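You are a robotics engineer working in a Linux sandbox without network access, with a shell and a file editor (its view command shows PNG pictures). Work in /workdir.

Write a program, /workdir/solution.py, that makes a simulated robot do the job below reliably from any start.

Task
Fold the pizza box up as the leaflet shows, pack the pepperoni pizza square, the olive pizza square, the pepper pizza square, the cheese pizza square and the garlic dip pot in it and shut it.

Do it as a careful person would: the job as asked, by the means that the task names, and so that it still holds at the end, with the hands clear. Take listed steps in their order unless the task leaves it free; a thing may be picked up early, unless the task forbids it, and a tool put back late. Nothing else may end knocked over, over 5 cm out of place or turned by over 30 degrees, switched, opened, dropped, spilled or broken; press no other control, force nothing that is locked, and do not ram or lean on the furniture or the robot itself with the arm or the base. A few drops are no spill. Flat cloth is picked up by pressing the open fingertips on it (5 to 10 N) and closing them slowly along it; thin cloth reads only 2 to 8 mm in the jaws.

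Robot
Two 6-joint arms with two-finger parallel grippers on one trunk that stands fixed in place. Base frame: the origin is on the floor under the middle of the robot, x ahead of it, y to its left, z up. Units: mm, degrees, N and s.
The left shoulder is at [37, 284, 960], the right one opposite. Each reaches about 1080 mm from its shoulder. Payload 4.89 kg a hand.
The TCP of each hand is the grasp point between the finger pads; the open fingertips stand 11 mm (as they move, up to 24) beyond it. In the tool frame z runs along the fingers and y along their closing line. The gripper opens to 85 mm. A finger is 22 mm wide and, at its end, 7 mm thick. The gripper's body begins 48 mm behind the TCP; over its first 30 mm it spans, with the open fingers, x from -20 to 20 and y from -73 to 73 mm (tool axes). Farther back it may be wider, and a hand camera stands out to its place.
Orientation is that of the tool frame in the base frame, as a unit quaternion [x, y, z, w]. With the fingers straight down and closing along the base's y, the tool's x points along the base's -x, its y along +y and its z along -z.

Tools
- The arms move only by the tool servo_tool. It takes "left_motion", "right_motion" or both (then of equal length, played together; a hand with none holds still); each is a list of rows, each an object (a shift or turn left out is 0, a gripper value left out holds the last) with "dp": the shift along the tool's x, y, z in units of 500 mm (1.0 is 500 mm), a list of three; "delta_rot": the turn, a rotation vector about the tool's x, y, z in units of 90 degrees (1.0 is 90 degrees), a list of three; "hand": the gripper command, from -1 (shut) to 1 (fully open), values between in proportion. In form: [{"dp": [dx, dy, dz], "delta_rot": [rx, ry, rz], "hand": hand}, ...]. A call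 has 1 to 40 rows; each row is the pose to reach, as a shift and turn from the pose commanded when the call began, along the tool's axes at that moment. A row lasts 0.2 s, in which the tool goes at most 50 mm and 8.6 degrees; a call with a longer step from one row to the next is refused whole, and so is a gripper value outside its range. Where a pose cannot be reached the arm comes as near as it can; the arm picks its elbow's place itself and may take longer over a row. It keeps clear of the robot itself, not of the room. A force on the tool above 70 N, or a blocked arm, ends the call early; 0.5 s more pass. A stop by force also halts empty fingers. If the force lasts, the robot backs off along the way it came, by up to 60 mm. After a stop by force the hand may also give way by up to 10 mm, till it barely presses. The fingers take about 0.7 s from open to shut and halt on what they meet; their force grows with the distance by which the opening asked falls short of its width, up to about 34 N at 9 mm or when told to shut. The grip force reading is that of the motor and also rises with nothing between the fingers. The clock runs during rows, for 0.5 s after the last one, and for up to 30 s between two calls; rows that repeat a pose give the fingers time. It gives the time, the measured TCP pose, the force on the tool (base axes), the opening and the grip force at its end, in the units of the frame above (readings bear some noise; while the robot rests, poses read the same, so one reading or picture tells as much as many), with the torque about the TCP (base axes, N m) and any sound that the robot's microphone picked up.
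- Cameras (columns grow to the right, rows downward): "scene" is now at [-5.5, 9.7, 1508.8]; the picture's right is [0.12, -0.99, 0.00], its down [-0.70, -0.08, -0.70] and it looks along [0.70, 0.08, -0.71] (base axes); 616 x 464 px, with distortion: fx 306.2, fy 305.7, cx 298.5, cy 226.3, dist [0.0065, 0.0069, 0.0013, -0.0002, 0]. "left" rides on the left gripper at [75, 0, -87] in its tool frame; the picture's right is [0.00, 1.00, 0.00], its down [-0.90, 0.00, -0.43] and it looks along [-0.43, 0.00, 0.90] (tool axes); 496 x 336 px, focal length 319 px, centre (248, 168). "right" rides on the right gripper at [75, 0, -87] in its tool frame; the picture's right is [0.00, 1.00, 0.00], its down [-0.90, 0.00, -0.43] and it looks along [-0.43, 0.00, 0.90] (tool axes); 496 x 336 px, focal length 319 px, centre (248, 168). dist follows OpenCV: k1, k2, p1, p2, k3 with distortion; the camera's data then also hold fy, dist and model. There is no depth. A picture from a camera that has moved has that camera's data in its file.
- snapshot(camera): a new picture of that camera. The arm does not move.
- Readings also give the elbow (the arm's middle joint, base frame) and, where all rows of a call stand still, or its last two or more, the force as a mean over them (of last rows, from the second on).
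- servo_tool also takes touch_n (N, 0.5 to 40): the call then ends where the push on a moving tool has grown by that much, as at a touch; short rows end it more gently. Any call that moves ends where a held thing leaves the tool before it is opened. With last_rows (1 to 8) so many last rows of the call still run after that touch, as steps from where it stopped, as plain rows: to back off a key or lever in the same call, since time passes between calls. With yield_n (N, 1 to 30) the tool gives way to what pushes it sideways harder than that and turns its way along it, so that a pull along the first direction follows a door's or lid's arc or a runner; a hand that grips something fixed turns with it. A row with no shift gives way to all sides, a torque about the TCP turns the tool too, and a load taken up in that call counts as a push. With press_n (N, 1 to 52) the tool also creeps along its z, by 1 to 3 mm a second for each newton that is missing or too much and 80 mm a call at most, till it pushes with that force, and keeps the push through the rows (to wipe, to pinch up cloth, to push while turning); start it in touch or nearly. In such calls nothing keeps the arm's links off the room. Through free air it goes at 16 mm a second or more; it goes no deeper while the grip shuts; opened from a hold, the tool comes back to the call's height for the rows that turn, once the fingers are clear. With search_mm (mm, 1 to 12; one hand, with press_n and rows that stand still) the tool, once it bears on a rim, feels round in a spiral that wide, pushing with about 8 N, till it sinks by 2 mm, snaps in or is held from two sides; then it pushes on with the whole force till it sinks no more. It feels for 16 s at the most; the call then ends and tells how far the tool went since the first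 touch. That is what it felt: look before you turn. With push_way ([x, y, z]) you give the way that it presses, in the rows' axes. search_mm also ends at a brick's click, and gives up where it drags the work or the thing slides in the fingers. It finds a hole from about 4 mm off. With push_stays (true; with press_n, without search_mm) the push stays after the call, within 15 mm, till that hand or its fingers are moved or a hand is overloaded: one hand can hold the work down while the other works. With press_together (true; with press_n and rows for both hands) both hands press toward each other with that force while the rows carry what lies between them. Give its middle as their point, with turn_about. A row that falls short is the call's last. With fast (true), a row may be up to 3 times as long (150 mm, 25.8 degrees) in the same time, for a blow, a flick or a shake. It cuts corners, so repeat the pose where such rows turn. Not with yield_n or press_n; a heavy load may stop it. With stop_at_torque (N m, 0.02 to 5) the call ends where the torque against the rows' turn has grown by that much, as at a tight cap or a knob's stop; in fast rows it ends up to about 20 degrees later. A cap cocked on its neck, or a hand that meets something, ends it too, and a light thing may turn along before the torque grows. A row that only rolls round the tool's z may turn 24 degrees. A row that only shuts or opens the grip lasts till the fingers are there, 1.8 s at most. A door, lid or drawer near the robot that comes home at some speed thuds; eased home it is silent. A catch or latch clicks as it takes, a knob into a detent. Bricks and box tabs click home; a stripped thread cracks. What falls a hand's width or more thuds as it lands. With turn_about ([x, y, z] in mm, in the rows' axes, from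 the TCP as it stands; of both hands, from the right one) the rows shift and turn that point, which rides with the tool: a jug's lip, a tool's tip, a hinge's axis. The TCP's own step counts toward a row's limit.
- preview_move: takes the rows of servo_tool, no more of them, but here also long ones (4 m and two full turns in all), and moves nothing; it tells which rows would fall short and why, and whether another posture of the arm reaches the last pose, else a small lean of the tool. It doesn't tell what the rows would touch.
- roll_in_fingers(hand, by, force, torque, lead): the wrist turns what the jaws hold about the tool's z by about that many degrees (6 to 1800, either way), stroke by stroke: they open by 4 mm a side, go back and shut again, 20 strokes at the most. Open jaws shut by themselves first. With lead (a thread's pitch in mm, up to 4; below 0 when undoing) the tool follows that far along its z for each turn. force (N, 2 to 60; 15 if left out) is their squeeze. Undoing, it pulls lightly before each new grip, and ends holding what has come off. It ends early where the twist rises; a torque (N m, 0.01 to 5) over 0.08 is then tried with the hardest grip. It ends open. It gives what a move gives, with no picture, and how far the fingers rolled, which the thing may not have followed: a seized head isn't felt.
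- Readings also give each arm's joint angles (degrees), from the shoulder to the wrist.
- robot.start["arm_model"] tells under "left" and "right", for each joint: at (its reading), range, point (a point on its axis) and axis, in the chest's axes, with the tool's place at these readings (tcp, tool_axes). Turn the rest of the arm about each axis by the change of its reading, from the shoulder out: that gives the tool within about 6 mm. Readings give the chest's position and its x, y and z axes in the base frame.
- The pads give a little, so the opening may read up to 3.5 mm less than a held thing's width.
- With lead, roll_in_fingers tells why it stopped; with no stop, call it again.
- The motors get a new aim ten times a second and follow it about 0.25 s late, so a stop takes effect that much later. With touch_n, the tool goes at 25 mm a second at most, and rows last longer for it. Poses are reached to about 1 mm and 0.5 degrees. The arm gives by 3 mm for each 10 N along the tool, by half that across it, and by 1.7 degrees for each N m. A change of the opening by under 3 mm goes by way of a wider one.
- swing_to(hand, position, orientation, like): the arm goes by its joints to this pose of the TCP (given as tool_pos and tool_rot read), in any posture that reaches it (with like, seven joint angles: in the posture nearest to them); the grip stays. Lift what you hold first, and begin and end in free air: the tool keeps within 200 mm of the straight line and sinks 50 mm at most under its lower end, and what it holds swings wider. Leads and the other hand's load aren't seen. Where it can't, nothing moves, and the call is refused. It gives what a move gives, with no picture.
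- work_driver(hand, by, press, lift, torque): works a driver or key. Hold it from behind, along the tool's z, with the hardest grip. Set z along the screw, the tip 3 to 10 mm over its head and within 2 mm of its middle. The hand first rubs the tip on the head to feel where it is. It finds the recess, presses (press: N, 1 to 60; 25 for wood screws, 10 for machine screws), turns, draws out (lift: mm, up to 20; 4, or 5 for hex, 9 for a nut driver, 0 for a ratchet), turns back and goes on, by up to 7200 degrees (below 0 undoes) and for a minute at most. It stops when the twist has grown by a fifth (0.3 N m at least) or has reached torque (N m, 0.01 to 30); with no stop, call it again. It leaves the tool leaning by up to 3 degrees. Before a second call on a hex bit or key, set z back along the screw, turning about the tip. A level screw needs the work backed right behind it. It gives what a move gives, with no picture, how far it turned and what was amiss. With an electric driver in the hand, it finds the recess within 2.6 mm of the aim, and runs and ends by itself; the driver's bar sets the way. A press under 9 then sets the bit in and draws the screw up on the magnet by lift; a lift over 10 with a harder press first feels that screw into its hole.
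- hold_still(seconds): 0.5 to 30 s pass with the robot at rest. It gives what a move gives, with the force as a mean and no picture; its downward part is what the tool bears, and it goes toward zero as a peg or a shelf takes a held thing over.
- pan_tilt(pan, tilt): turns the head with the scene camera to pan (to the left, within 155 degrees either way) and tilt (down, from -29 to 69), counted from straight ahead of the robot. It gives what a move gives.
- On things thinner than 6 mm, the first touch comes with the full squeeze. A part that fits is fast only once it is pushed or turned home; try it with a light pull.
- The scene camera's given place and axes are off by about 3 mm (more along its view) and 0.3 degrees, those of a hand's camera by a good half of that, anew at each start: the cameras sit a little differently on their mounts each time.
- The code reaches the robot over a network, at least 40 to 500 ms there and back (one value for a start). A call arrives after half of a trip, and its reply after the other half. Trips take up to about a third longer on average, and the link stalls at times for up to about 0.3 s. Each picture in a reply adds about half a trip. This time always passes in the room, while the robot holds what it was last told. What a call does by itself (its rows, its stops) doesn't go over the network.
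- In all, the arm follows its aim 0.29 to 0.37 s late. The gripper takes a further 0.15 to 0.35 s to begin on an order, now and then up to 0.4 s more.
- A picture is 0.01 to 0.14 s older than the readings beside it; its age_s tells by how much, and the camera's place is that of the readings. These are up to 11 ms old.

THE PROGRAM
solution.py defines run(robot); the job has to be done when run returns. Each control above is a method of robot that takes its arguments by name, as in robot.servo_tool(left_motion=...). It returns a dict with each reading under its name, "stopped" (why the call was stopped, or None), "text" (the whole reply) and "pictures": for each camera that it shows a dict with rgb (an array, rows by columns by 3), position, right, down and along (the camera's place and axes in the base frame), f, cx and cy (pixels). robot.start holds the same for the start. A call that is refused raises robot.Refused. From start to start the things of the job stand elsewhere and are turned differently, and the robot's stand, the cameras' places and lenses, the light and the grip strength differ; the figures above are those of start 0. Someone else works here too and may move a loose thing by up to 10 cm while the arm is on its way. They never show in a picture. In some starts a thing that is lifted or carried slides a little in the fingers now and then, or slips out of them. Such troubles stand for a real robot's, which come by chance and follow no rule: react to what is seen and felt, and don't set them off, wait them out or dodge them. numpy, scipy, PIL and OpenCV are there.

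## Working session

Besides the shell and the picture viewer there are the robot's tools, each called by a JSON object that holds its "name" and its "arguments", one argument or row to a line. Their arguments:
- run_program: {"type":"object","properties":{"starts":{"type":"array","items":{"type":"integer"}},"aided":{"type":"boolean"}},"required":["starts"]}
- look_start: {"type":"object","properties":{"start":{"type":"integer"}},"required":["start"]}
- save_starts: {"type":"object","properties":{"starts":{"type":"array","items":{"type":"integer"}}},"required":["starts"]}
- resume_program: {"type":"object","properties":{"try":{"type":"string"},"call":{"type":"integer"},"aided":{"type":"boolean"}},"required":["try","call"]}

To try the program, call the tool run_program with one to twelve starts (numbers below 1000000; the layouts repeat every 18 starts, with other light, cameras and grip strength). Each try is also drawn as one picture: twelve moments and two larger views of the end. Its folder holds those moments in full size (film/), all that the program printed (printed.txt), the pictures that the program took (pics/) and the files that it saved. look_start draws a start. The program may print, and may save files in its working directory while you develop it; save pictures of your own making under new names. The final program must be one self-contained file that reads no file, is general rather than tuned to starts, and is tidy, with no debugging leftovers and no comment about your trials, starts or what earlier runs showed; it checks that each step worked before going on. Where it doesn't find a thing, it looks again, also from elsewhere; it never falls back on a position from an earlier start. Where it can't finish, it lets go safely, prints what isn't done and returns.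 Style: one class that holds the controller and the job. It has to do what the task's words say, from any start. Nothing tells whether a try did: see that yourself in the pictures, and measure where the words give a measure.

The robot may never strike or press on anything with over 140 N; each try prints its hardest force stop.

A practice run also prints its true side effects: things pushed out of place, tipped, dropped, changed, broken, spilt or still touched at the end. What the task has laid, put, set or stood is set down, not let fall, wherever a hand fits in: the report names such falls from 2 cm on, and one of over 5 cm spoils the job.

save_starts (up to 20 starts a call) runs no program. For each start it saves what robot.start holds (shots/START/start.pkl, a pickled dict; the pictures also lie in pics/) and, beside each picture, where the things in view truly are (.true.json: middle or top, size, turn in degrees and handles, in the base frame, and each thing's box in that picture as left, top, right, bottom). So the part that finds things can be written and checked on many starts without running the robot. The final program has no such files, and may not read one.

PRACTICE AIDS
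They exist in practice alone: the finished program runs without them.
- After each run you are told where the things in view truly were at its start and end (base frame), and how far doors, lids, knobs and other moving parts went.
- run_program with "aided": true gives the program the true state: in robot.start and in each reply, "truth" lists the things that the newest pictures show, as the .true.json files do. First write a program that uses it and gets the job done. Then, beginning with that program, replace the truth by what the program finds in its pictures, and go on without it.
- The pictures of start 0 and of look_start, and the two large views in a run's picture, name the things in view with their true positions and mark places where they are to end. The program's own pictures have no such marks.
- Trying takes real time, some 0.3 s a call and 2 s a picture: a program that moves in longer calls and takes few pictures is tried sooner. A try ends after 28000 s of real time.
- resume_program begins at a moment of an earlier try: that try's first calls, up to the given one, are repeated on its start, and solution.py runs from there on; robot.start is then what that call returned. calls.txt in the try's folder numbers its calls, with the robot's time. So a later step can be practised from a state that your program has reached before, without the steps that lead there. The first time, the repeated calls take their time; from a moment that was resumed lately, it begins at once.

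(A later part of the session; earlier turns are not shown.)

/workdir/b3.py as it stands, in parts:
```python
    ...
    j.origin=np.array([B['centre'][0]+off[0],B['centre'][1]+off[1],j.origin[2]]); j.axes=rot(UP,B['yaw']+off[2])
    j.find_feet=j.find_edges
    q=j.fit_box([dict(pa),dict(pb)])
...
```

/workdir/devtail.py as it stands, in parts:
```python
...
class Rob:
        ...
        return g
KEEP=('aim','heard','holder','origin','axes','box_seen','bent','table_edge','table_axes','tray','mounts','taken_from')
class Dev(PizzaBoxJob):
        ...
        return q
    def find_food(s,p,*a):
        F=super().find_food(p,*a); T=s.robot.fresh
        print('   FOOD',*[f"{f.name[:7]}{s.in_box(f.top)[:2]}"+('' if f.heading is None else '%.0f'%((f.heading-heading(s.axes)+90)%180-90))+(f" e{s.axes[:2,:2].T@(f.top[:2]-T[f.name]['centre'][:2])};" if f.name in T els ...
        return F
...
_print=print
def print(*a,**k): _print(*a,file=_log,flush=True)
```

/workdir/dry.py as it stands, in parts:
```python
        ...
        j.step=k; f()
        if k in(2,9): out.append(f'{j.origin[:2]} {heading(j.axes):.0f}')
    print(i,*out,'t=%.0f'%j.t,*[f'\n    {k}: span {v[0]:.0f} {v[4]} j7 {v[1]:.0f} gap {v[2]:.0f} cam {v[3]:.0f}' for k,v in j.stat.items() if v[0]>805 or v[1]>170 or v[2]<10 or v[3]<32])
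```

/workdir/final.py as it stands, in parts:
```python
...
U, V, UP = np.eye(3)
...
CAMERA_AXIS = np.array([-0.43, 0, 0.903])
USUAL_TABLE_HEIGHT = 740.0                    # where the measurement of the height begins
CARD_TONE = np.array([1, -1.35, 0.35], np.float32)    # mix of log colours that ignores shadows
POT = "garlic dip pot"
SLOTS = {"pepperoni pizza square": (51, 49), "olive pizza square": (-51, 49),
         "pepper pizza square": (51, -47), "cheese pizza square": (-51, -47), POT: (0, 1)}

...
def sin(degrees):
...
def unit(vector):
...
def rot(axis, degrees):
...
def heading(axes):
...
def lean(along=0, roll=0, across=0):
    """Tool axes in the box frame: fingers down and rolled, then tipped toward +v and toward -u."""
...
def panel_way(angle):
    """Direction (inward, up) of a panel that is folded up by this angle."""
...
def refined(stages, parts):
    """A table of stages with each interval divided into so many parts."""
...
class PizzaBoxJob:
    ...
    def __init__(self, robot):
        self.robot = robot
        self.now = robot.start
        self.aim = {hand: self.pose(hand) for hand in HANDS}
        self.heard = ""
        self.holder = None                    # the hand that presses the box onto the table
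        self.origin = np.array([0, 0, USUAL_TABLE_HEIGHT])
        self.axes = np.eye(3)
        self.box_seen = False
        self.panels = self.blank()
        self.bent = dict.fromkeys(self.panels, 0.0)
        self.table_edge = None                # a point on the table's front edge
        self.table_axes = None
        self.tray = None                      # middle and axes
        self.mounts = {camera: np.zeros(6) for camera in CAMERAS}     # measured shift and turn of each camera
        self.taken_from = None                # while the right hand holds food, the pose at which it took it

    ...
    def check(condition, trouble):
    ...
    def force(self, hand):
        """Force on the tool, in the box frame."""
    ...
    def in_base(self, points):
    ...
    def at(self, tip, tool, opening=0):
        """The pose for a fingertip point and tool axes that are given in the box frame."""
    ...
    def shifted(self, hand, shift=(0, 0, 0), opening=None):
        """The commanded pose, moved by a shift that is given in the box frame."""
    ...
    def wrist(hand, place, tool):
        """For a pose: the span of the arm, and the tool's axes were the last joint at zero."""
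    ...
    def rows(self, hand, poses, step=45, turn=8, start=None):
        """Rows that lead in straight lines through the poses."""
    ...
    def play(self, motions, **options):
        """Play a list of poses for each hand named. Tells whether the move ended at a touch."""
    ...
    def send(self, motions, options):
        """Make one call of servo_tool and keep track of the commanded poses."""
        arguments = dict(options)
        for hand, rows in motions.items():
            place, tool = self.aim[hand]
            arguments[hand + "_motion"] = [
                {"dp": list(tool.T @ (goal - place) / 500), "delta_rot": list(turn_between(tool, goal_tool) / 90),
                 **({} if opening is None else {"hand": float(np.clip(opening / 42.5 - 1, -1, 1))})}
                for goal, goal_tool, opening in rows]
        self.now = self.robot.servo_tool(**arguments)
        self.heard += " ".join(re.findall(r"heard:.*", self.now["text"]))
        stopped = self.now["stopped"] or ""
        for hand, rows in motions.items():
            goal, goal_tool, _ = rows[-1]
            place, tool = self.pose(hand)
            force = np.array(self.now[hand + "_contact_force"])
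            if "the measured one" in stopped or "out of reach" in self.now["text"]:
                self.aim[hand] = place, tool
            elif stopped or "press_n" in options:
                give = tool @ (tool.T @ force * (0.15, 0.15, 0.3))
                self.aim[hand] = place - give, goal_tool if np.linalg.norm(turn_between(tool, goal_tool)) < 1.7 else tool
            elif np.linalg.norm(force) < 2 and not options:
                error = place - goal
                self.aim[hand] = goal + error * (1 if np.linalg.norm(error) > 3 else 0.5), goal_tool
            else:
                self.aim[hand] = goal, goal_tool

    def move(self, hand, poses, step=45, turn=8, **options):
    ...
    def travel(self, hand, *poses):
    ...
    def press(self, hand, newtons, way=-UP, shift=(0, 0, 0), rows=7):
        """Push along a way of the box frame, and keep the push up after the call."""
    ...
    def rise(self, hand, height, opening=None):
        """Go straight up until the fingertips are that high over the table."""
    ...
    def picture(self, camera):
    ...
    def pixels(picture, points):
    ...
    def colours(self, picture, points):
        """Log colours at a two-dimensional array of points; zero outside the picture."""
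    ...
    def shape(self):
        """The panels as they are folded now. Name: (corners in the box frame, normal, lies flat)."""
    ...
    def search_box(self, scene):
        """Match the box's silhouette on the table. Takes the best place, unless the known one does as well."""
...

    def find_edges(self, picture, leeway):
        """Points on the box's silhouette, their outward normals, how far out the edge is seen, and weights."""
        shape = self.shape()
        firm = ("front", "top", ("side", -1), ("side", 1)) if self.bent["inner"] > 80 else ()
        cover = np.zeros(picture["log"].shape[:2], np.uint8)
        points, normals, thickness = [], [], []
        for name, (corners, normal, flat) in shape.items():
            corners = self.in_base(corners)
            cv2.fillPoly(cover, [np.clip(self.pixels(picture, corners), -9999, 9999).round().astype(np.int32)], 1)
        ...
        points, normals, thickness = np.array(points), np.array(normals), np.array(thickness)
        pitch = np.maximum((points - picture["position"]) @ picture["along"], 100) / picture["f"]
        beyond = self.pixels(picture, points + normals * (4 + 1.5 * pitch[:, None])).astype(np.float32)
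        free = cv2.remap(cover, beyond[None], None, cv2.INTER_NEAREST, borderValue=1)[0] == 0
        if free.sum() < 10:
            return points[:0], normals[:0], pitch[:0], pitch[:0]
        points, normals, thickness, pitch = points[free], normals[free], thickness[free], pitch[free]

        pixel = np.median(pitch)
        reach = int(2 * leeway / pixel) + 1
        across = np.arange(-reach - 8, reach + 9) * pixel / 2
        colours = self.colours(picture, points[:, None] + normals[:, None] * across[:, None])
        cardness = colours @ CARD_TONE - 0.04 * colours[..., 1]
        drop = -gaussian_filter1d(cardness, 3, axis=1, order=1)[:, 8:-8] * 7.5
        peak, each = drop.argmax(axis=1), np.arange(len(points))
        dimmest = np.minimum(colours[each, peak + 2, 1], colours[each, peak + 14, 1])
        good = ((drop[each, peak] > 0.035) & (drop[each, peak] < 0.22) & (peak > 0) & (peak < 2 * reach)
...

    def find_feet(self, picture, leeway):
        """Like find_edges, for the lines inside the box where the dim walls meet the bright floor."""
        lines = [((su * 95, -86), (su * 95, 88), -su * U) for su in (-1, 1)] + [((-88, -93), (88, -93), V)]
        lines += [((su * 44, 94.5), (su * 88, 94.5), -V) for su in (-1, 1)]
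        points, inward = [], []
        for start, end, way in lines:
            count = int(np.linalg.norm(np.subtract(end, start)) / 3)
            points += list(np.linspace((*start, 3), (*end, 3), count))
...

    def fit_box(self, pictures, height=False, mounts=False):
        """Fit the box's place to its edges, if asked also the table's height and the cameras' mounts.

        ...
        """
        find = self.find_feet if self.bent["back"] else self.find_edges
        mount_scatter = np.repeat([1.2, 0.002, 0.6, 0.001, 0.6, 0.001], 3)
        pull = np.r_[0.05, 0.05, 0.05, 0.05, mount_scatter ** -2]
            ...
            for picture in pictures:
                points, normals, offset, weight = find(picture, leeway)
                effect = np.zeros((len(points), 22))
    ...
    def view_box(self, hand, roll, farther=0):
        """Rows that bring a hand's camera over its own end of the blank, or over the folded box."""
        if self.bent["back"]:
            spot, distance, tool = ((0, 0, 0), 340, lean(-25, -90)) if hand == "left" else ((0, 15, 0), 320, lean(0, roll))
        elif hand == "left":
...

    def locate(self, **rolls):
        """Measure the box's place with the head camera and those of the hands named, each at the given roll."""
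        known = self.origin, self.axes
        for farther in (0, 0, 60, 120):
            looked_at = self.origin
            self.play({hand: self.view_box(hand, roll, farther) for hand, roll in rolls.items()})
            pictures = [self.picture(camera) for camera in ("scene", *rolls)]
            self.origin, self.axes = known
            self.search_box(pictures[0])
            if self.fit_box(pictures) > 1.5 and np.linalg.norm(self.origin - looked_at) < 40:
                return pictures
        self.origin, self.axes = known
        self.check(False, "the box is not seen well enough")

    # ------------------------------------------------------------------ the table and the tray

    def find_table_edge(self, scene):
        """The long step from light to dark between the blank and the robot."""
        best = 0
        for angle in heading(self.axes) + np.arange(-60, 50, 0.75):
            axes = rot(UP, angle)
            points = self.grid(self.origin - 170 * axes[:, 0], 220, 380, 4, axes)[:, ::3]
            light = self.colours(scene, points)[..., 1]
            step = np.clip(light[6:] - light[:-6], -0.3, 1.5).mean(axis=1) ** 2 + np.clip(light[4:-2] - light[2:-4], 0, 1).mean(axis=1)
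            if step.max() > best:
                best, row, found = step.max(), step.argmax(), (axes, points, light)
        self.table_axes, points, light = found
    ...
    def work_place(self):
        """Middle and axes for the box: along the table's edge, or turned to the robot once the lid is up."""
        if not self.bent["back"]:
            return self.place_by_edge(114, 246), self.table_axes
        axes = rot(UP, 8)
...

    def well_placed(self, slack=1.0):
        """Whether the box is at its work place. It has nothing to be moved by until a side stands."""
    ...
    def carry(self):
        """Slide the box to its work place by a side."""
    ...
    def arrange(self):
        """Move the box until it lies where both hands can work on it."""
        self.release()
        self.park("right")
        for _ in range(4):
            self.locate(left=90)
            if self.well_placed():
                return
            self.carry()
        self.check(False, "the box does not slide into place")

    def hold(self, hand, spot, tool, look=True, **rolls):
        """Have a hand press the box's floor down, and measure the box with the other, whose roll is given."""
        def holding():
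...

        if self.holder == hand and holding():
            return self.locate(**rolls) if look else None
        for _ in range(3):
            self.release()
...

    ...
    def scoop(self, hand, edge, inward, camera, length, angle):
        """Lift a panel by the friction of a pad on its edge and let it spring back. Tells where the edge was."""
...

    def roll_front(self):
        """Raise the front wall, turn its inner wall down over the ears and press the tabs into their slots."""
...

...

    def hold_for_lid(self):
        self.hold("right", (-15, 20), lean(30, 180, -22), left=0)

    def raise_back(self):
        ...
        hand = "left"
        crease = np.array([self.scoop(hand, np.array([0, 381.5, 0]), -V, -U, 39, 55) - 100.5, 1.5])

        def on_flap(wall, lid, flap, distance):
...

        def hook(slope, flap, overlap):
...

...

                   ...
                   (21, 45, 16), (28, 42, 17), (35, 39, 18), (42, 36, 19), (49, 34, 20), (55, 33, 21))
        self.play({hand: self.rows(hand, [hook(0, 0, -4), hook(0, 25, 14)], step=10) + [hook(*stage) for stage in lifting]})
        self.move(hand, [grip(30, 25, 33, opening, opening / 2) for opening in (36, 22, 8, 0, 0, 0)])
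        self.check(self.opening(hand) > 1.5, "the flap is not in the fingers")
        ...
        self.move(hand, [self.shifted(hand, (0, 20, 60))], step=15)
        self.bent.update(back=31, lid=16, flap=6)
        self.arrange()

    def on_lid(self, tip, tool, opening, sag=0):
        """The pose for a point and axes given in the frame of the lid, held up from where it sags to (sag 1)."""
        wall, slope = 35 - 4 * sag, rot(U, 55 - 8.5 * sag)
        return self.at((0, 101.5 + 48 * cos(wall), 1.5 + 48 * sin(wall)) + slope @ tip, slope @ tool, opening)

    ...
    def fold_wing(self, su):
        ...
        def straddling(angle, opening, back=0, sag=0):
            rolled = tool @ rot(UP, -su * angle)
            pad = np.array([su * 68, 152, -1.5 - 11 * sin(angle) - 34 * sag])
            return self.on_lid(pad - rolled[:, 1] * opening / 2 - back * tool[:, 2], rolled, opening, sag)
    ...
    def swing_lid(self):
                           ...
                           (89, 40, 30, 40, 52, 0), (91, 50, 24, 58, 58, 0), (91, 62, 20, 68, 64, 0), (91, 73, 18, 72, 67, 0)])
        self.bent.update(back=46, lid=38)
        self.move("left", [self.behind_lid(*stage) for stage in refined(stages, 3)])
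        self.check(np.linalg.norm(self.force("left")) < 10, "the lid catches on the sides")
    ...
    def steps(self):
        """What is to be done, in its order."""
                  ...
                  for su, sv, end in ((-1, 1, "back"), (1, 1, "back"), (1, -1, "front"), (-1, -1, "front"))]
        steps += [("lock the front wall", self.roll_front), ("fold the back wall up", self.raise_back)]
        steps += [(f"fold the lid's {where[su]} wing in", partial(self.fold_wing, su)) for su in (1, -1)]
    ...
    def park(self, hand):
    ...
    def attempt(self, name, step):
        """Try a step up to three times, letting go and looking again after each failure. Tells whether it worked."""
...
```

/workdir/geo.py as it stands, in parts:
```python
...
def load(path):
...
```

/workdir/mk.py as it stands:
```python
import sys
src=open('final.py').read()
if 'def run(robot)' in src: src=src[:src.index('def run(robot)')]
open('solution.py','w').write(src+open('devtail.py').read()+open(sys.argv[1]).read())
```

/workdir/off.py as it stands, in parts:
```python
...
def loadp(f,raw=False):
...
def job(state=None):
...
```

```bash
cd /workdir && cat > ed1.py <<'E'
s=open('final.py').read()
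def rep(a,b,n=1):
    global s
    assert s.count(a)==n,(s.count(a),a)
    s=s.replace(a,b)
def between(a,b,new):
    global s
    i=s.index(a); j=s.index(b,i); s=s[:i]+new+s[j:]
rep('''SLOTS = {"pepperoni pizza square": (51, 49), "olive pizza square": (-51, 49),
         "pepper pizza square": (51, -47), "cheese pizza square": (-51, -47), POT: (0, 1)}''','''SLOTS = {"pepperoni pizza square": (51, 51), "olive pizza square": (-51, 51),
         "pepper pizza square": (51, -45), "cheese pizza square": (-51, -45), POT: (0, 3)}''')
rep('''        self.heard = ""
        self.holder = None ''','''        self.clicks = 0
        self.holder = None ''')
rep('''        self.box_seen = False
''','''        self.box_seen = False
        self.lid_up = False
''')
rep('''        self.heard += " ".join(re.findall(r"heard:.*", self.now["text"]))
''','''        self.clicks += " ".join(re.findall(r"heard:.*", self.now["text"])).count("click")
''')
between('    def find_edges(self','        pixel = np.median(pitch)','''    def silhouette(self, picture, names):
        """Where the panels named make the box's outline: points, outward normals, card thickness and size of a pixel."""
        cover = np.zeros(picture["log"].shape[:2], np.uint8)
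        points, normals, thickness = [], [], []
        for name, (corners, normal, _) in self.shape().items():
            corners = self.in_base(corners)
            cv2.fillPoly(cover, [np.clip(self.pixels(picture, corners), -9999, 9999).round().astype(np.int32)], 1)
            for start, end in zip(corners, np.roll(corners, 1, axis=0)) if name in names else ():
                along = np.arange(4, np.linalg.norm(end - start) - 3.9, 4)
                out = unit(np.cross(end - start, start - picture["position"]))
                out *= np.sign(out @ (start - corners.mean(axis=0)))
                points += list(start + unit(end - start) * along[:, None])
                normals += [out] * len(along)
                thickness += [1.5 * abs(out @ self.axes @ normal)] * len(along)
        points, normals, thickness = np.array(points), np.array(normals), np.array(thickness)
        pitch = np.maximum((points - picture["position"]) @ picture["along"], 100) / picture["f"]
        beyond = self.pixels(picture, points + normals * (np.array([0.5, 4])[:, None] + 1.5 * pitch)[..., None])
        free = ~cv2.remap(cover, beyond.astype(np.float32), None, cv2.INTER_NEAREST, borderValue=1).any(axis=0)
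        return points[free], normals[free], thickness[free], pitch[free]

    def find_edges(self, picture, leeway):
        """Points on the outline of the flat or locked panels, their normals, how far out the edge is seen, and weights."""
        locked = ["front", "top", ("side", -1), ("side", 1)] if self.bent["inner"] > 80 else []
        points, normals, thickness, pitch = self.silhouette(picture, locked + [name for name, (*_, flat) in self.shape().items() if flat])
        if len(points) < 10:
            return points[:0], normals[:0], pitch[:0], pitch[:0]
''')
between('    def find_feet(self','    def fit_box(self','''    def set_lid(self, slope):
        """Share the lid's slope between the creases before and after the back wall, as they do at rest."""
        wall = np.interp(slope, (0, 47, 84, 180), (0, 31, 46, 90))
        self.bent.update(back=wall, lid=slope - wall)

    def lid_slope(self):
        return self.bent["back"] + self.bent["lid"]

    def measure_lid(self, scene):
        """Find the slope at which the lid's outline shows the most contrast; the expected one has a small lead."""
        expected, scores = self.lid_slope(), {}
        for slope in np.unique(np.clip(expected + np.arange(-36, 37, 1.5), 0, 180)):
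            self.set_lid(slope)
            points, normals, _, pitch = self.silhouette(scene, ("lid", "flap", ("wing", -1), ("wing", 1)))
            inside, outside = self.colours(scene, points + normals * 1.3 * np.outer((-1, 1), pitch)[..., None])
            scores[slope] = np.minimum(np.linalg.norm(outside - inside, axis=1), 0.4).mean() * (1 - 0.004 * abs(slope - expected))
        self.set_lid(max(scores, key=scores.get))

''')
rep('''        find = self.find_feet if self.bent["back"] else self.find_edges
''','')
rep('= find(picture, leeway)','= self.find_edges(picture, leeway)')
rep('''        if self.bent["back"]:
            spot, distance, tool = ((0, 0, 0)''','''        if self.lid_up:
            spot, distance, tool = ((0, 0, 0)''')
between('    def locate(self','    # ------------------------------------------------------------------ the table','''    def locate(self, **rolls):
        """Measure the box's place with the head camera and those of the hands named, each at the given roll."""
        known = self.origin, self.axes
        for farther in (0, 0, 60, 120):
            looked_at = self.origin
            self.play({hand: self.view_box(hand, roll, farther) for hand, roll in rolls.items()})
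            pictures = [self.picture(camera) for camera in ("scene", *rolls)]
            self.origin, self.axes = known
            unmoved = self.fit_box(pictures), self.origin, self.axes
            self.origin, self.axes = known
            self.search_box(pictures[0])
            firmness = self.fit_box(pictures)
            if unmoved[0] > max(firmness, 6):
                firmness, self.origin, self.axes = unmoved
            if firmness > 4 and np.linalg.norm(self.origin - looked_at) < 40:
                if self.bent["flap"]:
                    self.measure_lid(pictures[0])
                return pictures
        self.origin, self.axes = known
        self.check(False, "the box is not seen well enough")

    def look(self):
        """Measure the box's place with the left hand's camera, unless the lid stands in its way."""
        self.locate(**{"right": -90} if self.lid_slope() > 70 else {"left": 90})

''')
rep('''        if not self.bent["back"]:
            return self.place_by_edge''','''        if not self.lid_up:
            return self.place_by_edge''')
rep('''        self.park("right")
        for _ in range(4):
            self.locate(left=90)
            if self.well_placed():
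                return
            self.carry()''','''        self.park("right")
        for _ in range(4):
            self.look()
            if self.well_placed():
                return
            self.park("right")
            self.carry()''')
between('        if self.holder == hand and holding():','        for _ in range(3):','''        if self.holder == hand and holding():
            return self.locate(**rolls) if look else None
''')
rep('''            self.locate(**rolls)
            if holding():''','''            if look:
                self.locate(**rolls)
            if holding():''')
between('    def roll_front(self','    def hold_for_lid(self','''    def raise_front(self):
        """Raise the front wall and bend its inner wall down over the ears; both spring back halfway."""
        self.hold("left", (0, 45), lean(-20, 90), look=not self.bent["inner"], right=-90)
        hand = "right"
        if not self.bent["inner"]:
            self.scoop(hand, np.array([0, -201.0, 0]), V, U, 48, 68)
            self.bent.update(top=12, inner=12)

        def face(wall, bend, distance):
            """A point (v, z) on the inner wall's outside, for the front wall's angle and the bend after it."""
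            return (FRONT_CREASE + 48 * panel_way(wall) + 6.8 * panel_way(wall + bend / 2)
                    + distance * panel_way(wall + bend) + 1.5 * panel_way(wall + bend - 90))

        def behind(wall, bend):
            """Where the shut fingertips are when a finger's back bears on the inner wall's end."""
            angle, step, back = wall + bend, np.array([12, 6]), np.array([6.5, 0])
            overlap = np.interp(angle, (25, 45, 70, 110, 180), (11, 19, 17, 11, 4))
            point = face(wall, bend, 44.7) - overlap * panel_way(max(angle, 90)) - step
            if angle > 90:
                point += panel_way(angle - 90) * max(0, (step - back) @ panel_way(angle - 90))
            return np.array([point[0], max(point[1], 2.5)])

        def fingers(points):
            return [self.at((0, *point), lean(0, 180)) for point in points]

        walls = np.r_[0, 2, 5, 9, np.linspace(14, 92, 14)]
        bends = np.interp(walls, (0, 5, 20, 45, 65, 92), (40, 45, 52, 57, 66, 78))
        self.travel(hand, *fingers([behind(0, 20) + (-8, 30)]))
        self.move(hand, fingers([behind(0, 20) - (gap, 0) for gap in (6, 2)] + [behind(0, bend) for bend in (26, 32, 37)]
                                + list(map(behind, walls, bends)) + [behind(93, bend) for bend in (82, 87)]))
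        self.move(hand, fingers([face(92, bend, distance) + (6.5, -2) for bend, distance in np.linspace((92, 24), (124, 32), 7)]))
        resisted = self.force(hand)[2] > 2.5
        self.rise(hand, 115)
        self.check(resisted, "the front wall slipped off the fingers")
        self.bent.update(front=50, top=32, inner=32)

    def lock_front(self):
        """Set the front wall upright, close the fingers on its two layers and press the tabs into their slots."""
        self.hold("left", (0, 45), lean(-20, 90), look=False, right=-90)
        hand = "right"

        def jaws(v, z, tilt, opening):
            """The tip of the outer finger's pad at a point."""
            return self.at((0, v, z) + rot(U, tilt) @ V * opening / 2, lean(tilt, 180), opening)

        def astride(opening, tilt=0):
            return self.at((0, FRONT_CREASE[0] + 3.4, 25 - tilt / 18), lean(0, 180, tilt), opening)

        self.travel(hand, jaws(-180, 85, 55, 80), jaws(-158, 38, 55, 80))
        self.move(hand, [jaws(-134, 21, 55, 80)], step=12)
        raising = [(*FRONT_CREASE + 40 * panel_way(wall) + 1.2 * panel_way(wall - 90), 55, opening)
                   for wall, opening in ((50, 78), (60, 74), (70, 68), (80, 60), (90, 50))]
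        turning = [(-101.5, *stage) for stage in ((40, 46, 42), (40, 28, 37), (40, 8, 32), (33, 0, 26), (25, 0, 19), (22, 0, 10))]
        self.move(hand, [jaws(*stage) for stage in refined(np.array(raising), 2)])
        for part in (turning[:3], turning[2:]):
            self.move(hand, [jaws(*stage) for stage in refined(np.array(part), 3)])
        for opening in (7, 3):
            self.move(hand, [astride(opening)] * 3 + [astride(opening, -54)], turn=6)
            for newtons in (20, 35, 48):
                if self.clicks < 2:
                    self.press(hand, newtons, rows=8)
            if self.clicks >= 2:
                break
            self.move(hand, [self.shifted(hand, 12 * UP)], step=4)
        self.move(hand, [self.shifted(hand, opening=opening) for opening in (24, 24, 55, 55, 55)])
        self.rise(hand, 110)
        self.check(self.clicks >= 2, "the tabs did not click into their slots")
        self.bent.update({"front": 89, "top": 85, "inner": 94, ("side", -1): 89, ("side", 1): 89})

''')
rep('''USUAL_TABLE_HEIGHT =''','''FRONT_CREASE = np.array([-100.5, 1.5])        # (v, z) of the line about which the front wall turns
USUAL_TABLE_HEIGHT =''')
rep('''        crease = np.array([self.scoop(hand, np.array([0, 381.5, 0]), -V, -U, 39, 55) - 100.5, 1.5])
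''','''        crease, rest = np.array([-100.5, 1.5]), self.lid_slope()
        if not self.bent["flap"]:
            crease[0] += self.scoop(hand, np.array([0, 381.5, 0]), -V, -U, 39, 55)
            self.bent["flap"] = 25
''')
rep('''        self.play({hand: self.rows(hand, [hook(0, 0, -4), hook(0, 25, 14)], step=10) + [hook(*stage) for stage in lifting]})
''','''        self.travel(hand, hook(rest, 0, -20))
        self.play({hand: self.rows(hand, [hook(rest, 0, -4), hook(rest, 25, 14)], step=10)
                   + [hook(*stage) for stage in lifting if stage[0] >= min(rest, 55)]})
''')
rep('''        self.bent.update(back=31, lid=16, flap=6)
''','''        self.bent.update(back=31, lid=16, flap=6)
        self.lid_up = True
''')
rep('''        wall, slope = 35 - 4 * sag, rot(U, 55 - 8.5 * sag)
''','''        wall, slope = 35 + (self.bent["back"] - 35) * sag, rot(U, 55 + (self.lid_slope() - 55) * sag)
''')
rep('su * 68, 152,','su * 68, 163,')
rep('''        self.bent.update(back=46, lid=38)
''','''        self.set_lid(84)
''')
rep('''("lock the front wall", self.roll_front), ("fold the back wall up", self.raise_back)]''','''("fold the front wall up", self.raise_front), ("lock the front wall", self.lock_front)]
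        steps += [("fold the back wall up", self.raise_back)]''')
rep('''                    self.locate(left=90)
                step()''','''                    self.look()
                step()''')
open('final.py','w').write(s)
d=open('devtail.py').read().replace("'heard','holder'","'clicks','lid_up','holder'")
d=d.replace("    def find_food(s,p,*a):","""    def measure_lid(s,p):
        super().measure_lid(p); print('   LID %.1f'%s.lid_slope())
    def find_food(s,p,*a):""")
open('devtail.py','w').write(d)
E
python3 ed1.py && sed -i 's/j.find_feet=j.find_edges/pass/' b3.py && python3 b3.py | tail -12 && cat > l2.py <<'E'
from off import *
D=pickle.load(open('b1.pkl','rb'))
K={}
for a,b in D:
    pa,st,Ta=loadp(a); _,_,T=loadp(b); T={**Ta,**T}; B=T['pizza box']
    k=K.setdefault(a.split('/')[1],[31,16])
    for i,n in enumerate(('back wall','lid')): k[i]=T.get('pizza box '+n,{}).get('now',k[i])
    if B['tilt']: continue
    j=job(st); j.origin=np.array([*B['centre'][:2],j.origin[2]]); j.axes=rot(UP,B['yaw'])
    t=time.time(); j.measure_lid(pa); 
    end=np.degrees(np.angle(48*np.exp(1j*np.radians(k[0]))+193*np.exp(1j*np.radians(sum(k)))))/.932
    if abs(j.lid_slope()-end)>4: print(a,k,'%.1f %.1f'%(end,j.lid_slope()),j.bent['flap'],j.bent['wing',1],j.bent['wing',-1],'%.1f'%(time.time()-t))
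E
python3 l2.py
```

```text
runs/039_start22/p211_left.pkl [-1.5  2.6  0.4] -0.0 q19 [-5.1  2.5  0.6] [675.0, 217.0, 741.0] 0 4.0
runs/039_start27/p194_left.pkl [ 3.8 -7.6  0.4] -1.2 q6 [-5.7  1.  -0.6] [703.0, 160.0, 766.0] 11 12.0
runs/039_start27/p315_right.pkl [ 0.2 -2.7  0.4] -1.4 q3 [-2.1 -0.9  1.8] [700.0, 150.0, 741.0] 0 2.0
runs/039_start34/p230_left.pkl [ 3.2 -7.9  0.4] -1.8 q5 [-2.6  2.9 -1.2] [744.0, 165.0, 768.0] 12 16.0
runs/039_start34/p352_right.pkl [-0.3 -3.2  0.4] -0.3 q6 [ 3.8 -0.5  0.4] [746.0, 155.0, 741.0] 0 2.0
runs/039_start34/p370_right.pkl [ 0.1 -4.2  0.4] -1.8 q3 [ 1.2 -6.   0.6] [747.0, 154.0, 741.0] 0 2.0
runs/039_start35/p183_left.pkl [ 2.2 -1.8  0.4] -1.4 q4 [0.9 3.4 1. ] [733.0, 186.0, 750.0] 5 27.0
runs/039_start35/p186_left.pkl [-0.4  0.7  0.4] 0.1 q0 [-5.5  8.   0.9] [733.0, 181.0, 767.0] 11 18.0
runs/039_start35/p321_right.pkl [ 2.6 -4.5  0.4] -2.4 q3 [-1.5  0.6  0.1] [743.0, 162.0, 741.0] 0 1.0
runs/039_start35/p346_right.pkl [ 5.5 -0.7  0.4] 0.2 q7 [ 3.1  4.1 -0.1] [743.0, 162.0, 741.0] 0 2.0
runs/040_start49/p165_left.pkl [-0.3  2.7  0.5] -0.5 q21 [-4.  -3.1  1.3] [699.0, 17.0, 741.0] 0 2.0
[-0.2  0.3 -0.1 26.5] [ 1.1  1.3  0.4 11.1]
runs/039_start18/p207_scene.pkl [23.3, 15.5] 38.3 50.0 62 98 98 0.1
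runs/039_start18/p220_scene.pkl [23.3, 27.0] 48.3 42.5 62 98 98 0.1
runs/039_start22/p192_scene.pkl [88.7, 25.5] 117.2 57.5 6 98 0.0 0.1
runs/039_start22/p196_scene.pkl [88.7, 25.5] 117.2 57.5 6 98 0.0 0.1
runs/039_start22/p206_scene.pkl [88.7, 23.4] 115.3 53.0 6 98 0.0 0.1
runs/039_start22/p210_scene.pkl [88.7, 23.4] 115.3 53.0 6 98 0.0 0.1
runs/039_start23/p192_scene.pkl [87.5, 28.8] 118.8 60.5 6 98 0.0 0.1
runs/039_start23/p196_scene.pkl [87.5, 28.8] 118.8 60.5 6 98 0.0 0.1
runs/039_start23/p206_scene.pkl [87.5, 26.2] 116.5 54.5 6 98 0.0 0.1
runs/039_start23/p210_scene.pkl [87.5, 26.2] 116.5 54.5 6 98 0.0 0.1
runs/040_start50/p174_scene.pkl [31, 20.9] 51.3 59.0 6 0.0 0.0 0.1
```

```bash
cd /workdir && cat > ed2.py <<'E'
exec(open('ed1.py').read().split("rep('''SLOTS")[0])
rep('''        if self.lid_up:
            spot, distance, tool = ((0, 0, 0)''','''        if self.bent["flap"]:
            spot, distance, tool = ((0, 0, 0)''')
rep('''        if not self.bent["flap"]:
            crease[0] += self.scoop(hand, np.array([0, 381.5, 0]), -V, -U, 39, 55)
            self.bent["flap"] = 25
''','')
rep('''        self.travel(hand, hook(rest, 0, -20))
''','''        if self.bent["flap"]:
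            self.travel(hand, hook(rest, 0, -80))
        else:
            crease[0] += self.scoop(hand, np.array([0, 381.5, 0]), -V, -U, 39, 55)
            self.bent["flap"] = 25
''')
rep('''        self.lid_up = True
        self.arrange()
''','''        self.lid_up = True
''')
rep('''[("fold the back wall up", self.raise_back)]''','''[("fold the back wall up", self.raise_back), ("bring the box within reach", self.arrange)]''')
open('final.py','w').write(s)
E
python3 ed2.py; cat r1.py r2.py; sed -i 's/if k in(2,9)/if k in(2,11)/' dry.py; python3 dry.py 2>&1 | tail -70; grep "STEP 7" runs/040_start{36,52,41,49}/log.txt
```

```text
import json,glob,pickle,numpy as np
from final import *
class R: pass
R.start=pickle.load(open('shots/0/start.pkl','rb'))
j=PizzaBoxJob(R)
def ev(x,y,yaw):
    j.origin=np.array([x,y,740.4]); j.axes=rot(UP,yaw); out=[]
    for spot in((-18,-55),(0,-15)):
        t=j.axes@lean(33,-90)
        l=j.reaching('right',[j.in_base((*spot,110))],t,24*UP)
        out.append(np.linalg.norm(turn_between(t,l)).round())
    for v in(-12,28):
        out.append(round(j.span('left',j.pad_pose(np.array([144.5,v,0]),-U,V,-8,75))))
        out.append(round(j.span('left',j.pad_pose(np.array([144.5,v,0]),-U,V,-8,0))))
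    return out
for k in range(18):
    t=json.load(open(glob.glob(f'shots/{k}/pics/*scene*.true.json')[0]))
    t=t['things'] if isinstance(t,dict) else t
    b=[x for x in t if x['name']=='pizza box'][0]
    print(k,b['centre'][:2],b['yaw'],ev(*b['centre'][:2],b['yaw']))
import json,glob,pickle,numpy as np
from final import *
class R: pass
R.start=pickle.load(open('shots/0/start.pkl','rb'))
j=PizzaBoxJob(R)
def low(t):
    pts=[(x,y,-z) for x,z in((100,102),(65,102),(100,139)) for y in(-22,22)]+[(x,y,-89) for x in(-19,19) for y in(-60,60)]
    return (np.array(pts)@t.T)[:,2].min()
for k in range(18):
    t=json.load(open(glob.glob(f'shots/{k}/pics/*scene*.true.json')[0]))
    t=t['things'] if isinstance(t,dict) else t
    b=[x for x in t if x['name']=='pizza box'][0]
    j.origin=np.array([*b['centre'][:2],740.4]); j.axes=rot(UP,b['yaw'])
    sp=j.span('right',j.at((-18,-55,110),lean(33,-90)))
    out=[]
    for along in (33,25,18):
        for a in range(0,50,3):
            tool=lean(along,-90,-a)
            if j.span('right',j.at((-18,-15,110),tool))<REACH: break
        out.append((along,a,round(low(tool))))
    print(k,round(sp),out if sp>790 else '')
0 [691.3 197.5] -1 [698.4 123.4] 8 t=678
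1 [697. 205.] -0 [704.  130.3] 8 t=676
2 [700.1 213.2] 0 [707. 138.] 8 t=676
3 [695.3 209.6] -0 [702.3 136.7] 8 t=675
4 [674.3 263.8] -44 [665.2 205.8] 8 t=667
5 [668.9 257. ] -46 [659.5 200.5] 8 t=681
6 [699.9 253.9] -1 [707.  180.3] 8 t=680
7 [692.3 183.4] 0 [699.2 108. ] 8 t=677
8 [697.8 193.5] 0 [704.8 118.4] 8 t=678
9 [697.5 234.9] -1 [704.6 161.3] 8 t=689
10 [699.3 250.5] -0 [706.3 175.6] 8 t=680
11 [695.3 106.1] -0 [702.3  32.1] 8 t=678 
    8: span 671 r:lock_front:891 j7 176 gap 75 cam 106
12 [683.8 269.4] -45 [678.1 216. ] 8 t=688 
    9: span 808 l:scoop:26 j7 143 gap 85 cam 85
13 [693.9  85.2] 0 [700.8  10.7] 8 t=678 
    8: span 660 r:lock_front:891 j7 179 gap 75 cam 106
14 [744.3 113.6] 0 [751.2  38.4] 8 t=690 
    8: span 716 r:lock_front:891 j7 175 gap 75 cam 106
15 [694.2 283.3] -1 [701.2 209.2] 8 t=689 
    1: span 799 r:hold:722 j7 98 gap 53 cam 30 
    7: span 810 r:rise:293 j7 151 gap 45 cam 101
16 [739.  219.9] 1 [745.8 144.4] 8 t=687 
    2: span 811 l:carry:688 j7 110 gap 31 cam 34
17 [739.2 235.6] -0 [746.2 161.1] 8 t=676 
    7: span 810 r:rise:293 j7 156 gap 45 cam 101
runs/040_start36/log.txt:STEP 7 lock the front wall call 104
runs/040_start52/log.txt:STEP 7 lock the front wall call 109
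runs/040_start41/log.txt:STEP 7 lock the front wall call 109
runs/040_start49/log.txt:STEP 7 lock the front wall call 104
```

```bash
cd /workdir && cat > r4.py <<'E'
from off import *
j=job()
for x,y,yaw in ((695,106,0),(694,85,0),(690,60,0),(744,113,0),(694,283,0),(739,235,0),(674,264,-44)):
    j.origin=np.array([x,y,740.]); j.axes=rot(UP,yaw); out=[]
    for ac in (10,0,-10,-20,-30):
        o=[]
        for t,v,z in ((55,-180,110),(55,-100,60),(28,-85,50),(0,-97,25)):
            p=j.at((0,v,z),lean(t,180,ac),40); sp,zero=j.wrist('right',*p[:2]); o.append(round(heading(zero.T@p[1])))
        out.append(f'{ac}:{o}')
    print(x,y,yaw,*out)
E
python3 r4.py
```

```text
695 106 0 10:[166, 177, -168, -158] 0:[179, -168, -162, -156] -10:[-166, -155, -157, -155] -20:[-153, -143, -152, -154] -30:[-142, -134, -147, -155]
694 85 0 10:[163, 174, -170, -159] 0:[176, -171, -164, -157] -10:[-170, -157, -158, -156] -20:[-156, -145, -153, -156] -30:[-144, -136, -149, -156]
690 60 0 10:[160, 171, -172, -161] 0:[172, -175, -166, -159] -10:[-174, -161, -161, -158] -20:[-159, -148, -155, -158] -30:[-147, -138, -151, -158]
744 113 0 10:[167, 177, -169, -158] 0:[-180, -168, -163, -157] -10:[-165, -154, -157, -156] -20:[-152, -143, -152, -156] -30:[-141, -135, -148, -156]
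694 283 0 10:[-169, -159, -155, -147] 0:[-155, -146, -149, -145] -10:[-143, -136, -143, -144] -20:[-134, -129, -139, -143] -30:[-128, -124, -137, -143]
739 235 0 10:[-177, -167, -159, -151] 0:[-162, -153, -153, -149] -10:[-149, -142, -148, -148] -20:[-139, -133, -144, -148] -30:[-132, -127, -141, -148]
674 264 -44 10:[-100, -99, -101, -100] 0:[-96, -96, -97, -97] -10:[-93, -93, -94, -94] -20:[-91, -91, -91, -91] -30:[-88, -88, -87, -87]
```

```bash
cd /workdir && cat > ed3.py <<'E'
exec(open('ed1.py').read().split("rep('''SLOTS")[0])
rep('''            """The tip of the outer finger's pad at a point."""
            return self.at((0, v, z) + rot(U, tilt) @ V * opening / 2, lean(tilt, 180), opening)
''','''            """The leading corner of the outer finger's pad at a point."""
            middle = rot(U, tilt) @ (0, opening / 2, 9 * sin(0.4 * tilt))
            return self.at((0, v, z) + middle, lean(tilt, 180, -0.4 * tilt), opening)
''')
open('final.py','w').write(s)
E
python3 ed3.py; python3 dry.py 11 13 14 4; cat > e6.py <<'E'
# resume harness: python3 mk.py e6.py ; settings in RES
RES=('040_start52',7,('fold the front wall up','lock the front wall'))
def run(robot):
    j=Dev(Rob(robot)); j.TRIES=1; j.WATCH=('raise_front','lock_front','press'); j.WATCHCAM=('scene','left')
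    for k,v in pickle.load(open(f'/workdir/runs/{RES[0]}/s{RES[1]}.pkl','rb')).items(): setattr(j,k,v)
    try:
        for n,f in j.steps():
            if n in RES[2] and not j.attempt(n,f): break
    except Exception: print(traceback.format_exc()); _print(traceback.format_exc()[-300:])
E
python3 mk.py e6.py
```

```text
11 [695.3 106.1] -0 [702.3  32.1] 8 t=679
13 [693.9  85.2] 0 [700.8  10.7] 8 t=678
14 [744.3 113.6] 0 [751.2  38.4] 8 t=690
4 [674.3 263.8] -44 [665.2 205.8] 8 t=667
```

{"name": "resume_program", "arguments": {
  "try": "040_start52",
  "call": 109,
  "aided": true
}}

```text
start 52: the program ran to its end; ended at 301 s after 73 calls; force stops 0; side effects: pizza box is still touched; picture: runs/042_start52/film.png
truly, at the start (base frame, mm): pizza box middle [824.0, 221.0, 741.0], turned 23.0 degrees; pepperoni pizza square middle [748.0, -84.0, 754.0], turned -80.0 degrees; pizza box inside top [823.0, 223.0, 743.0], turned 23.0 degrees; olive pizza square middle [758.0, -171.0, 754.0], turned -85.0 degrees; pepper pizza square middle [847.0, -72.0, 754.0], turned -87.0 degrees; cheese pizza square middle [857.0, -159.0, 754.0], turned -81.0 degrees; garlic dip pot middle [949.0, -104.0, 754.0], turned -83.0 degrees; pizza box left back ear middle [664.0, 289.0, 741.0], turned to 0.0 degrees (shut 90.0, open 0.0); pizza box left side middle [713.0, 174.0, 741.0], turned to 0.0 degrees (shut 90.0, open 0.0); pizza box left lid wing middle [623.0, 407.0, 741.0], turned to 0.0 degrees (shut 90.0, open 0.0); pizza box back wall middle [774.0, 337.0, 741.0], turned to -0.0 degrees (shut 90.0, open 0.0); pizza box left front ear middle [763.0, 56.0, 741.0], turned to -0.0 degrees (shut 90.0, open 0.0); pizza box lid middle [727.0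, 447.0, 741.0], turned to -0.0 degrees (shut 90.0, open 0.0); pizza box front wall middle [873.0, 105.0, 741.0], turned to -0.0 degrees (shut 90.0, open 0.0); pizza box right back ear middle [885.0, 384.0, 741.0], turned to 0.0 degrees (shut 90.0, open 0.0); pizza box wall top middle [884.0, 80.0, 741.0], turned to -0.0 degrees (shut 90.0, open 0.0)
truly, at the end (base frame, mm): pizza box middle [740.0, 224.0, 741.0], turned -4.0 degrees; pizza box inside top [740.0, 225.0, 743.0], turned -4.0 degrees; pepper pizza square middle [847.0, -72.0, 754.0], turned -87.0 degrees; cheese pizza square middle [857.0, -159.0, 754.0], turned -81.0 degrees; garlic dip pot middle [949.0, -104.0, 754.0], turned -83.0 degrees; pizza box inner wall middle [732.0, 103.0, 804.0], turned to 66.7 degrees (shut 90.0, open 0.0); pizza box back wall middle [748.0, 349.0, 741.0], turned to 0.2 degrees (shut 90.0, open 0.0); pizza box left back ear middle [673.0, 327.0, 769.0], turned to 89.6 degrees (shut 90.0, open 0.0); pizza box right back ear middle [819.0, 318.0, 769.0], turned to 88.2 degrees (shut 90.0, open 0.0); pizza box front wall middle [732.0, 107.0, 760.0], turned to 51.2 degrees (shut 90.0, open 0.0); pizza box left front ear middle [663.0, 129.0, 769.0], turned to 87.2 degrees (shut 90.0, open 0.0); pizza box left side middle [640.0, 230.0, 765.0], turned to 82.4 degrees (shut 90.0, open 0.0); pizza box right side middle [839.0, 217.0, 765.0], turned to 82.2 degrees (shut 90.0, open 0.0); pizza box right front ear middle [804.0, 120.0, 769.0], turned to 87.1 degrees (shut 90.0, open 0.0); pizza box lid middle [756.0, 469.0, 742.0], turned to -0.2 degrees (shut 90.0, open 0.0); pizza box left lid wing middle [645.0, 480.0, 742.0], turned to 0.0 degrees (shut 90.0, open 0.0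)
truly, parts that move: pizza box left back ear turns from 90 (shut) to 0 (open) degrees: 0 at the start, -22.7 to 165 on the way, 89.6 at the end; pizza box left side turns from 90 (shut) to 0 (open) degrees: 0 at the start, 0 to 144.4 on the way, 82.4 at the end; pizza box left lid wing turns from 90 (shut) to 0 (open) degrees: 0 at the start, 0 to 0 on the way, 0 at the end; pizza box back wall turns from 90 (shut) to 0 (open) degrees: -0 at the start, -0 to 0.4 on the way, 0.2 at the end; pizza box left front ear turns from 90 (shut) to 0 (open) degrees: -0 at the start, -22.7 to 165.2 on the way, 87.2 at the end; pizza box lid turns from 90 (shut) to 0 (open) degrees: -0 at the start, -0.2 to -0 on the way, -0.2 at the end; pizza box front wall turns from 90 (shut) to 0 (open) degrees: -0 at the start, -0.1 to 92.9 on the way, 51.2 at the end; pizza box right back ear turns from 90 (shut) to 0 (open) degrees: 0 at the start, -23.3 to 162 on the way, 88.2 at the end
300s #70 the tabs did not click into their slots
Could not lock the front wall the tabs did not click into their slots
```

```bash
cd /workdir && cut -c1-200 runs/042_start52/log.txt
```

```text
STEP 7 fold the front wall up call 0
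#1 220s locate:506 r tip[   1.9 -198.7  182.1] e[ 1.9 -0.4 -0.2] F[-0.1 -0.1 -0.4] w85 g0 j-66 oF[-2.  -0.2 30.7] 
   FIT sr  q=17.1 [743.5 227.  740.3] -0.4 err[-1.5 -0.1  0.3  0.6] LBE=90 LFE=90 LS=82 RBE=88 RFE=88 RS=82
   FIT sr  q=17.1 [743.5 227.  740.3] -0.4 err[-1.5 -0.1  0.3  0.6] LBE=90 LFE=90 LS=82 RBE=88 RFE=88 RS=82
#4 225s engage:751 r tip[   0.6 -185.4   30.5] e[ 0.7 -1.2  0.3] F[ 0.7 -0.3  0.7] w50 g0 j-156 oF[-1.7 -0.6 30. ] 
#5 227s engage:754 r tip[  -1.2 -183.9    2.2] e[-1.1  0.3  8. ] F[-0.5  0.4  1.4] w50 g0 j-156 oF[-1.8 -0.8 30.5] TOUCH
#6 230s press:288 r tip[  -0.  -173.7    2.5] e[1.1 5.4 0.7] F[  1.4 -14.1   2. ] w54 g8 j-155 oF[-2.8  1.4 31.8] 
      -> err[-1.5 -1.1  0.3 -0.4] LBE=90 LFE=90 LS=82 RBE=88 RFE=88 RS=82
#9 235s scoop:775 r tip[   0.2 -142.7   46.6] e[0.3 1.2 6.4] F[-0.6 -8.  10.4] w53 g6 j-153 oF[-1.4  4.9 31.3] 
#10 237s scoop:778 r tip[  -1.  -187.    36.8] e[-0.8  4.6  1. ] F[-0.7 -0.5 -0.2] w51 g0 j-156 oF[-2.1  3.8 32.4] 
#11 238s raise_front:870 r tip[   0.5 -218.2   32.5] e[ 0.6 -0.4 -0. ] F[-0.   0.2  0.9] w0 g19 j-157 oF[-0.9  3.9 32.7] 
      -> err[-1.5 -2.1  0.3 -0.4] IW=26 LBE=90 LFE=90 LS=82 RBE=88 RFE=88 RS=82
#14 245s raise_front:871 r tip[  0.1 -64.9  57.2] e[ 0.1 -0.5  1.6] F[ 1.  -2.6  4.8] w0 g14 j-148 oF[-0.9  4.7 31.4] 
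      -> err[-1.5 -2.1  0.3 -0.4] FW=93 IW=68 LBE=90 LFE=112 LS=82 RBE=88 RFE=111 WT=19
#17 247s raise_front:873 r tip[ -0.  -60.   50.6] e[-0.1 -0.5 17.7] F[-5.  -8.1 29.1] w0 g14 j-148 oF[ 0.7  3.8 29. ] 
      -> err[-1.5 -2.1  0.3 -0.4] FW=93 IW=72 LBE=90 LFE=113 LS=83 RBE=88 RFE=112 RS=83 WT=25
#20 249s rise:293 r tip[ -1.9 -59.4  96.5] e[-1.8  0.1 -0.8] F[ 0.9 -0.5 -0.4] w0 g19 j-148 oF[ 0.2  2.8 31.2] 
   AFTER 7 err[-1.5 -2.1  0.3 -0.4] FW=51 IW=38 LBE=90 LFE=90 LS=82 RBE=88 RS=82 WT=9
STEP 8 lock the front wall call 21
#22 252s lock_front:892 r tip[   2.5 -138.7   73.8] e[ 2.5 -0.8  1. ] F[ 0.4 -0.3  0. ] w80 g0 j-134 oF[-0.5  4.  31.5] 
      -> err[-1.5 -2.1  0.3 -0.4] FW=51 IW=38 LBE=90 LFE=90 LS=82 RBE=88 RFE=88 RS=82 WT=9
#25 254s lock_front:893 r tip[   0.2 -113.6   55.7] e[ 0.3  0.3 -0.1] F[-0.2  0.7  0. ] w80 g0 j-132 oF[-1.2  3.  31.5] 
      -> err[-1.5 -2.1  0.3 -0.4] FW=51 IW=38 LBE=90 LFE=90 LS=82 RBE=88 RFE=88 RS=82 WT=9
#28 258s lock_front:897 r tip[  0.7 -92.9  67.2] e[ 1.1 -1.7  2.6] F[ 2.2 -6.9  4.9] w57 g22 j-132 oF[-1.   4.2 30.8] 
      -> err[-1.5 -2.1  0.3 -0.4] FW=82 IW=41 LBE=90 LFE=90 LS=82 RBE=88 RFE=88 WT=2
#31 260s lock_front:899 r tip[  0.4 -86.2  45.5] e[ 0.3 -0.2  0.7] F[-2.1 -1.9  0.6] w48 g23 j-150 oF[ 0.3  4.2 31.3] 
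      -> err[-2.5 -2.1  0.3 -0.4] FW=78 IW=90 LBE=90 LFE=90 LS=82 RBE=88 RFE=88 RS=82 WT=9
#34 264s lock_front:899 r tip[ -0.1 -88.2  38.6] e[-0.4  7.7 13.7] F[-2.8 15.9 19.5] w47 g20 j-150 oF[ 0.9  2.8 30.4] 
      -> err[-2.5 -2.1  0.3 -0.4] FW=77 IW=100 LBE=90 LFE=90 LS=84 RBE=88 RFE=87 RS=84 WT=12
#37 268s lock_front:901 r tip[  2.3 -93.4  35.2] e[4.8 3.6 5.7] F[14.8 12.5  9.6] w47 g20 j-153 oF[-6.7 -6.9 31.5] 
      -> err[1.5 3.  0.3 1.6] FW=76 IW=105 LBE=90 LFE=88 LS=86 RBE=88 RFE=88 WT=12
#40 270s press:288 r tip[  2.  -94.2  34.9] e[4.4 2.8 5.3] F[13.1  9.5 21.6] w47 g20 j-153 oF[-4.8 -7.8 31.5] 
      -> err[1.5 3.  0.3 1.6] FW=76 IW=105 LBE=90 LFE=88 LS=86 RBE=88 RFE=88 WT=12
#43 273s press:288 r tip[  1.9 -94.8  34.6] e[1.5 0.9 3.1] F[ 9.8  4.1 33.5] w46 g20 j-154 oF[-3.1 -7.7 30.4] 
      -> err[1.5 3.  0.3 1.6] FW=75 IW=105 LBE=90 LFE=88 LS=87 RBE=88 RFE=88 WT=13
#46 276s press:288 r tip[  1.4 -95.   32. ] e[-0.1  0.3  3.5] F[10.5  3.9 46.9] w48 g23 j-154 oF[-3.8 -7.4 30.8] 
      -> err[1.5 3.  0.3 1.6] FW=76 IW=108 LBE=90 LFE=88 LS=88 RBE=88 RFE=88 WT=13
#49 278s lock_front:907 r tip[  1.3 -95.2  31.5] e[-0.9  0.4 -3.7] F[11.7  4.4 25. ] w48 g22 j-154 oF[-5.3 -7.8 31.3] 
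      -> err[1.5 3.  0.3 1.6] FW=76 IW=108 LBE=90 LFE=88 LS=89 RBE=88 RFE=88 WT=13
#52 284s lock_front:901 r tip[ -0.6 -97.1  27.2] e[ 2.5 -0.2 -2.2] F[21.2  5.3 26.5] w50 g22 j-154 oF[ -8.1 -10.4  31.6] 
      -> err[3.5 4.  0.3 2.6] FW=76 IW=112 LBE=90 LFE=89 LS=90 RBE=88 RFE=89 WT=11
#55 286s press:288 r tip[ -1.6 -97.1  28. ] e[ 1.4 -0.2 -1.6] F[16.7  4.7 20.2] w50 g22 j-154 oF[ -7.5 -10.2  32.3] 
      -> err[4.5 4.  0.3 2.6] FW=76 IW=112 LBE=90 LFE=89 LS=90 RBE=88 RFE=89 WT=11
#58 289s press:288 r tip[ -1.8 -97.1  27.9] e[2.3 0.8 2.8] F[15.5  4.7 34.7] w50 g22 j-153 oF[ -7.2 -10.   31.3] 
      -> err[4.5 4.  0.3 3.6] FW=76 IW=112 LBE=90 LFE=89 LS=90 RBE=88 RFE=89 WT=11
#61 292s press:288 r tip[ -2.2 -96.9  26.8] e[1.1 0.8 4.9] F[14.2  1.5 47.8] w50 g22 j-153 oF[-6.9 -9.8 30.9] 
      -> err[4.5 4.  0.3 3.6] FW=77 IW=112 LBE=90 LFE=89 LS=90 RBE=88 RFE=89 WT=11
#64 294s lock_front:907 r tip[ -2.4 -96.7  26.5] e[-0.2  0.5 -3.5] F[17.3  5.1 26.2] w50 g22 j-153 oF[-7.6 -8.8 32.3] 
      -> err[4.5 4.  0.3 3.6] FW=77 IW=113 LBE=90 LFE=89 LS=90 RBE=88 RFE=89 WT=11
#67 298s lock_front:908 r tip[ -2.5 -96.6  27.7] e[ 0.5  0.5 -2.9] F[ 2.1 -0.1  3.2] w55 g0 j-153 oF[-7.4 -8.5 32.6] 
      -> err[4.5 4.  0.3 3.6] FW=75 IW=104 LBE=90 LFE=88 LS=87 RBE=88 RFE=88 WT=14
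#70 300s rise:293 r tip[-11.8 -95.8  95.9] e[ -9.1   1.5 -17.4] F[ 0.7 -0.6 -0.4] w55 g0 j-154 oF[-6.2 -7.8 31.7] 
   FAILED the tabs did not click into their slots call 70
Could not lock the front wall the tabs did not click into their slots
   AFTER 8 err[3.5 3.  0.3 3.6] FW=51 IW=67 LBE=90 LFE=87 LS=82 RBE=88 RFE=87 RS=82 WT=10
```

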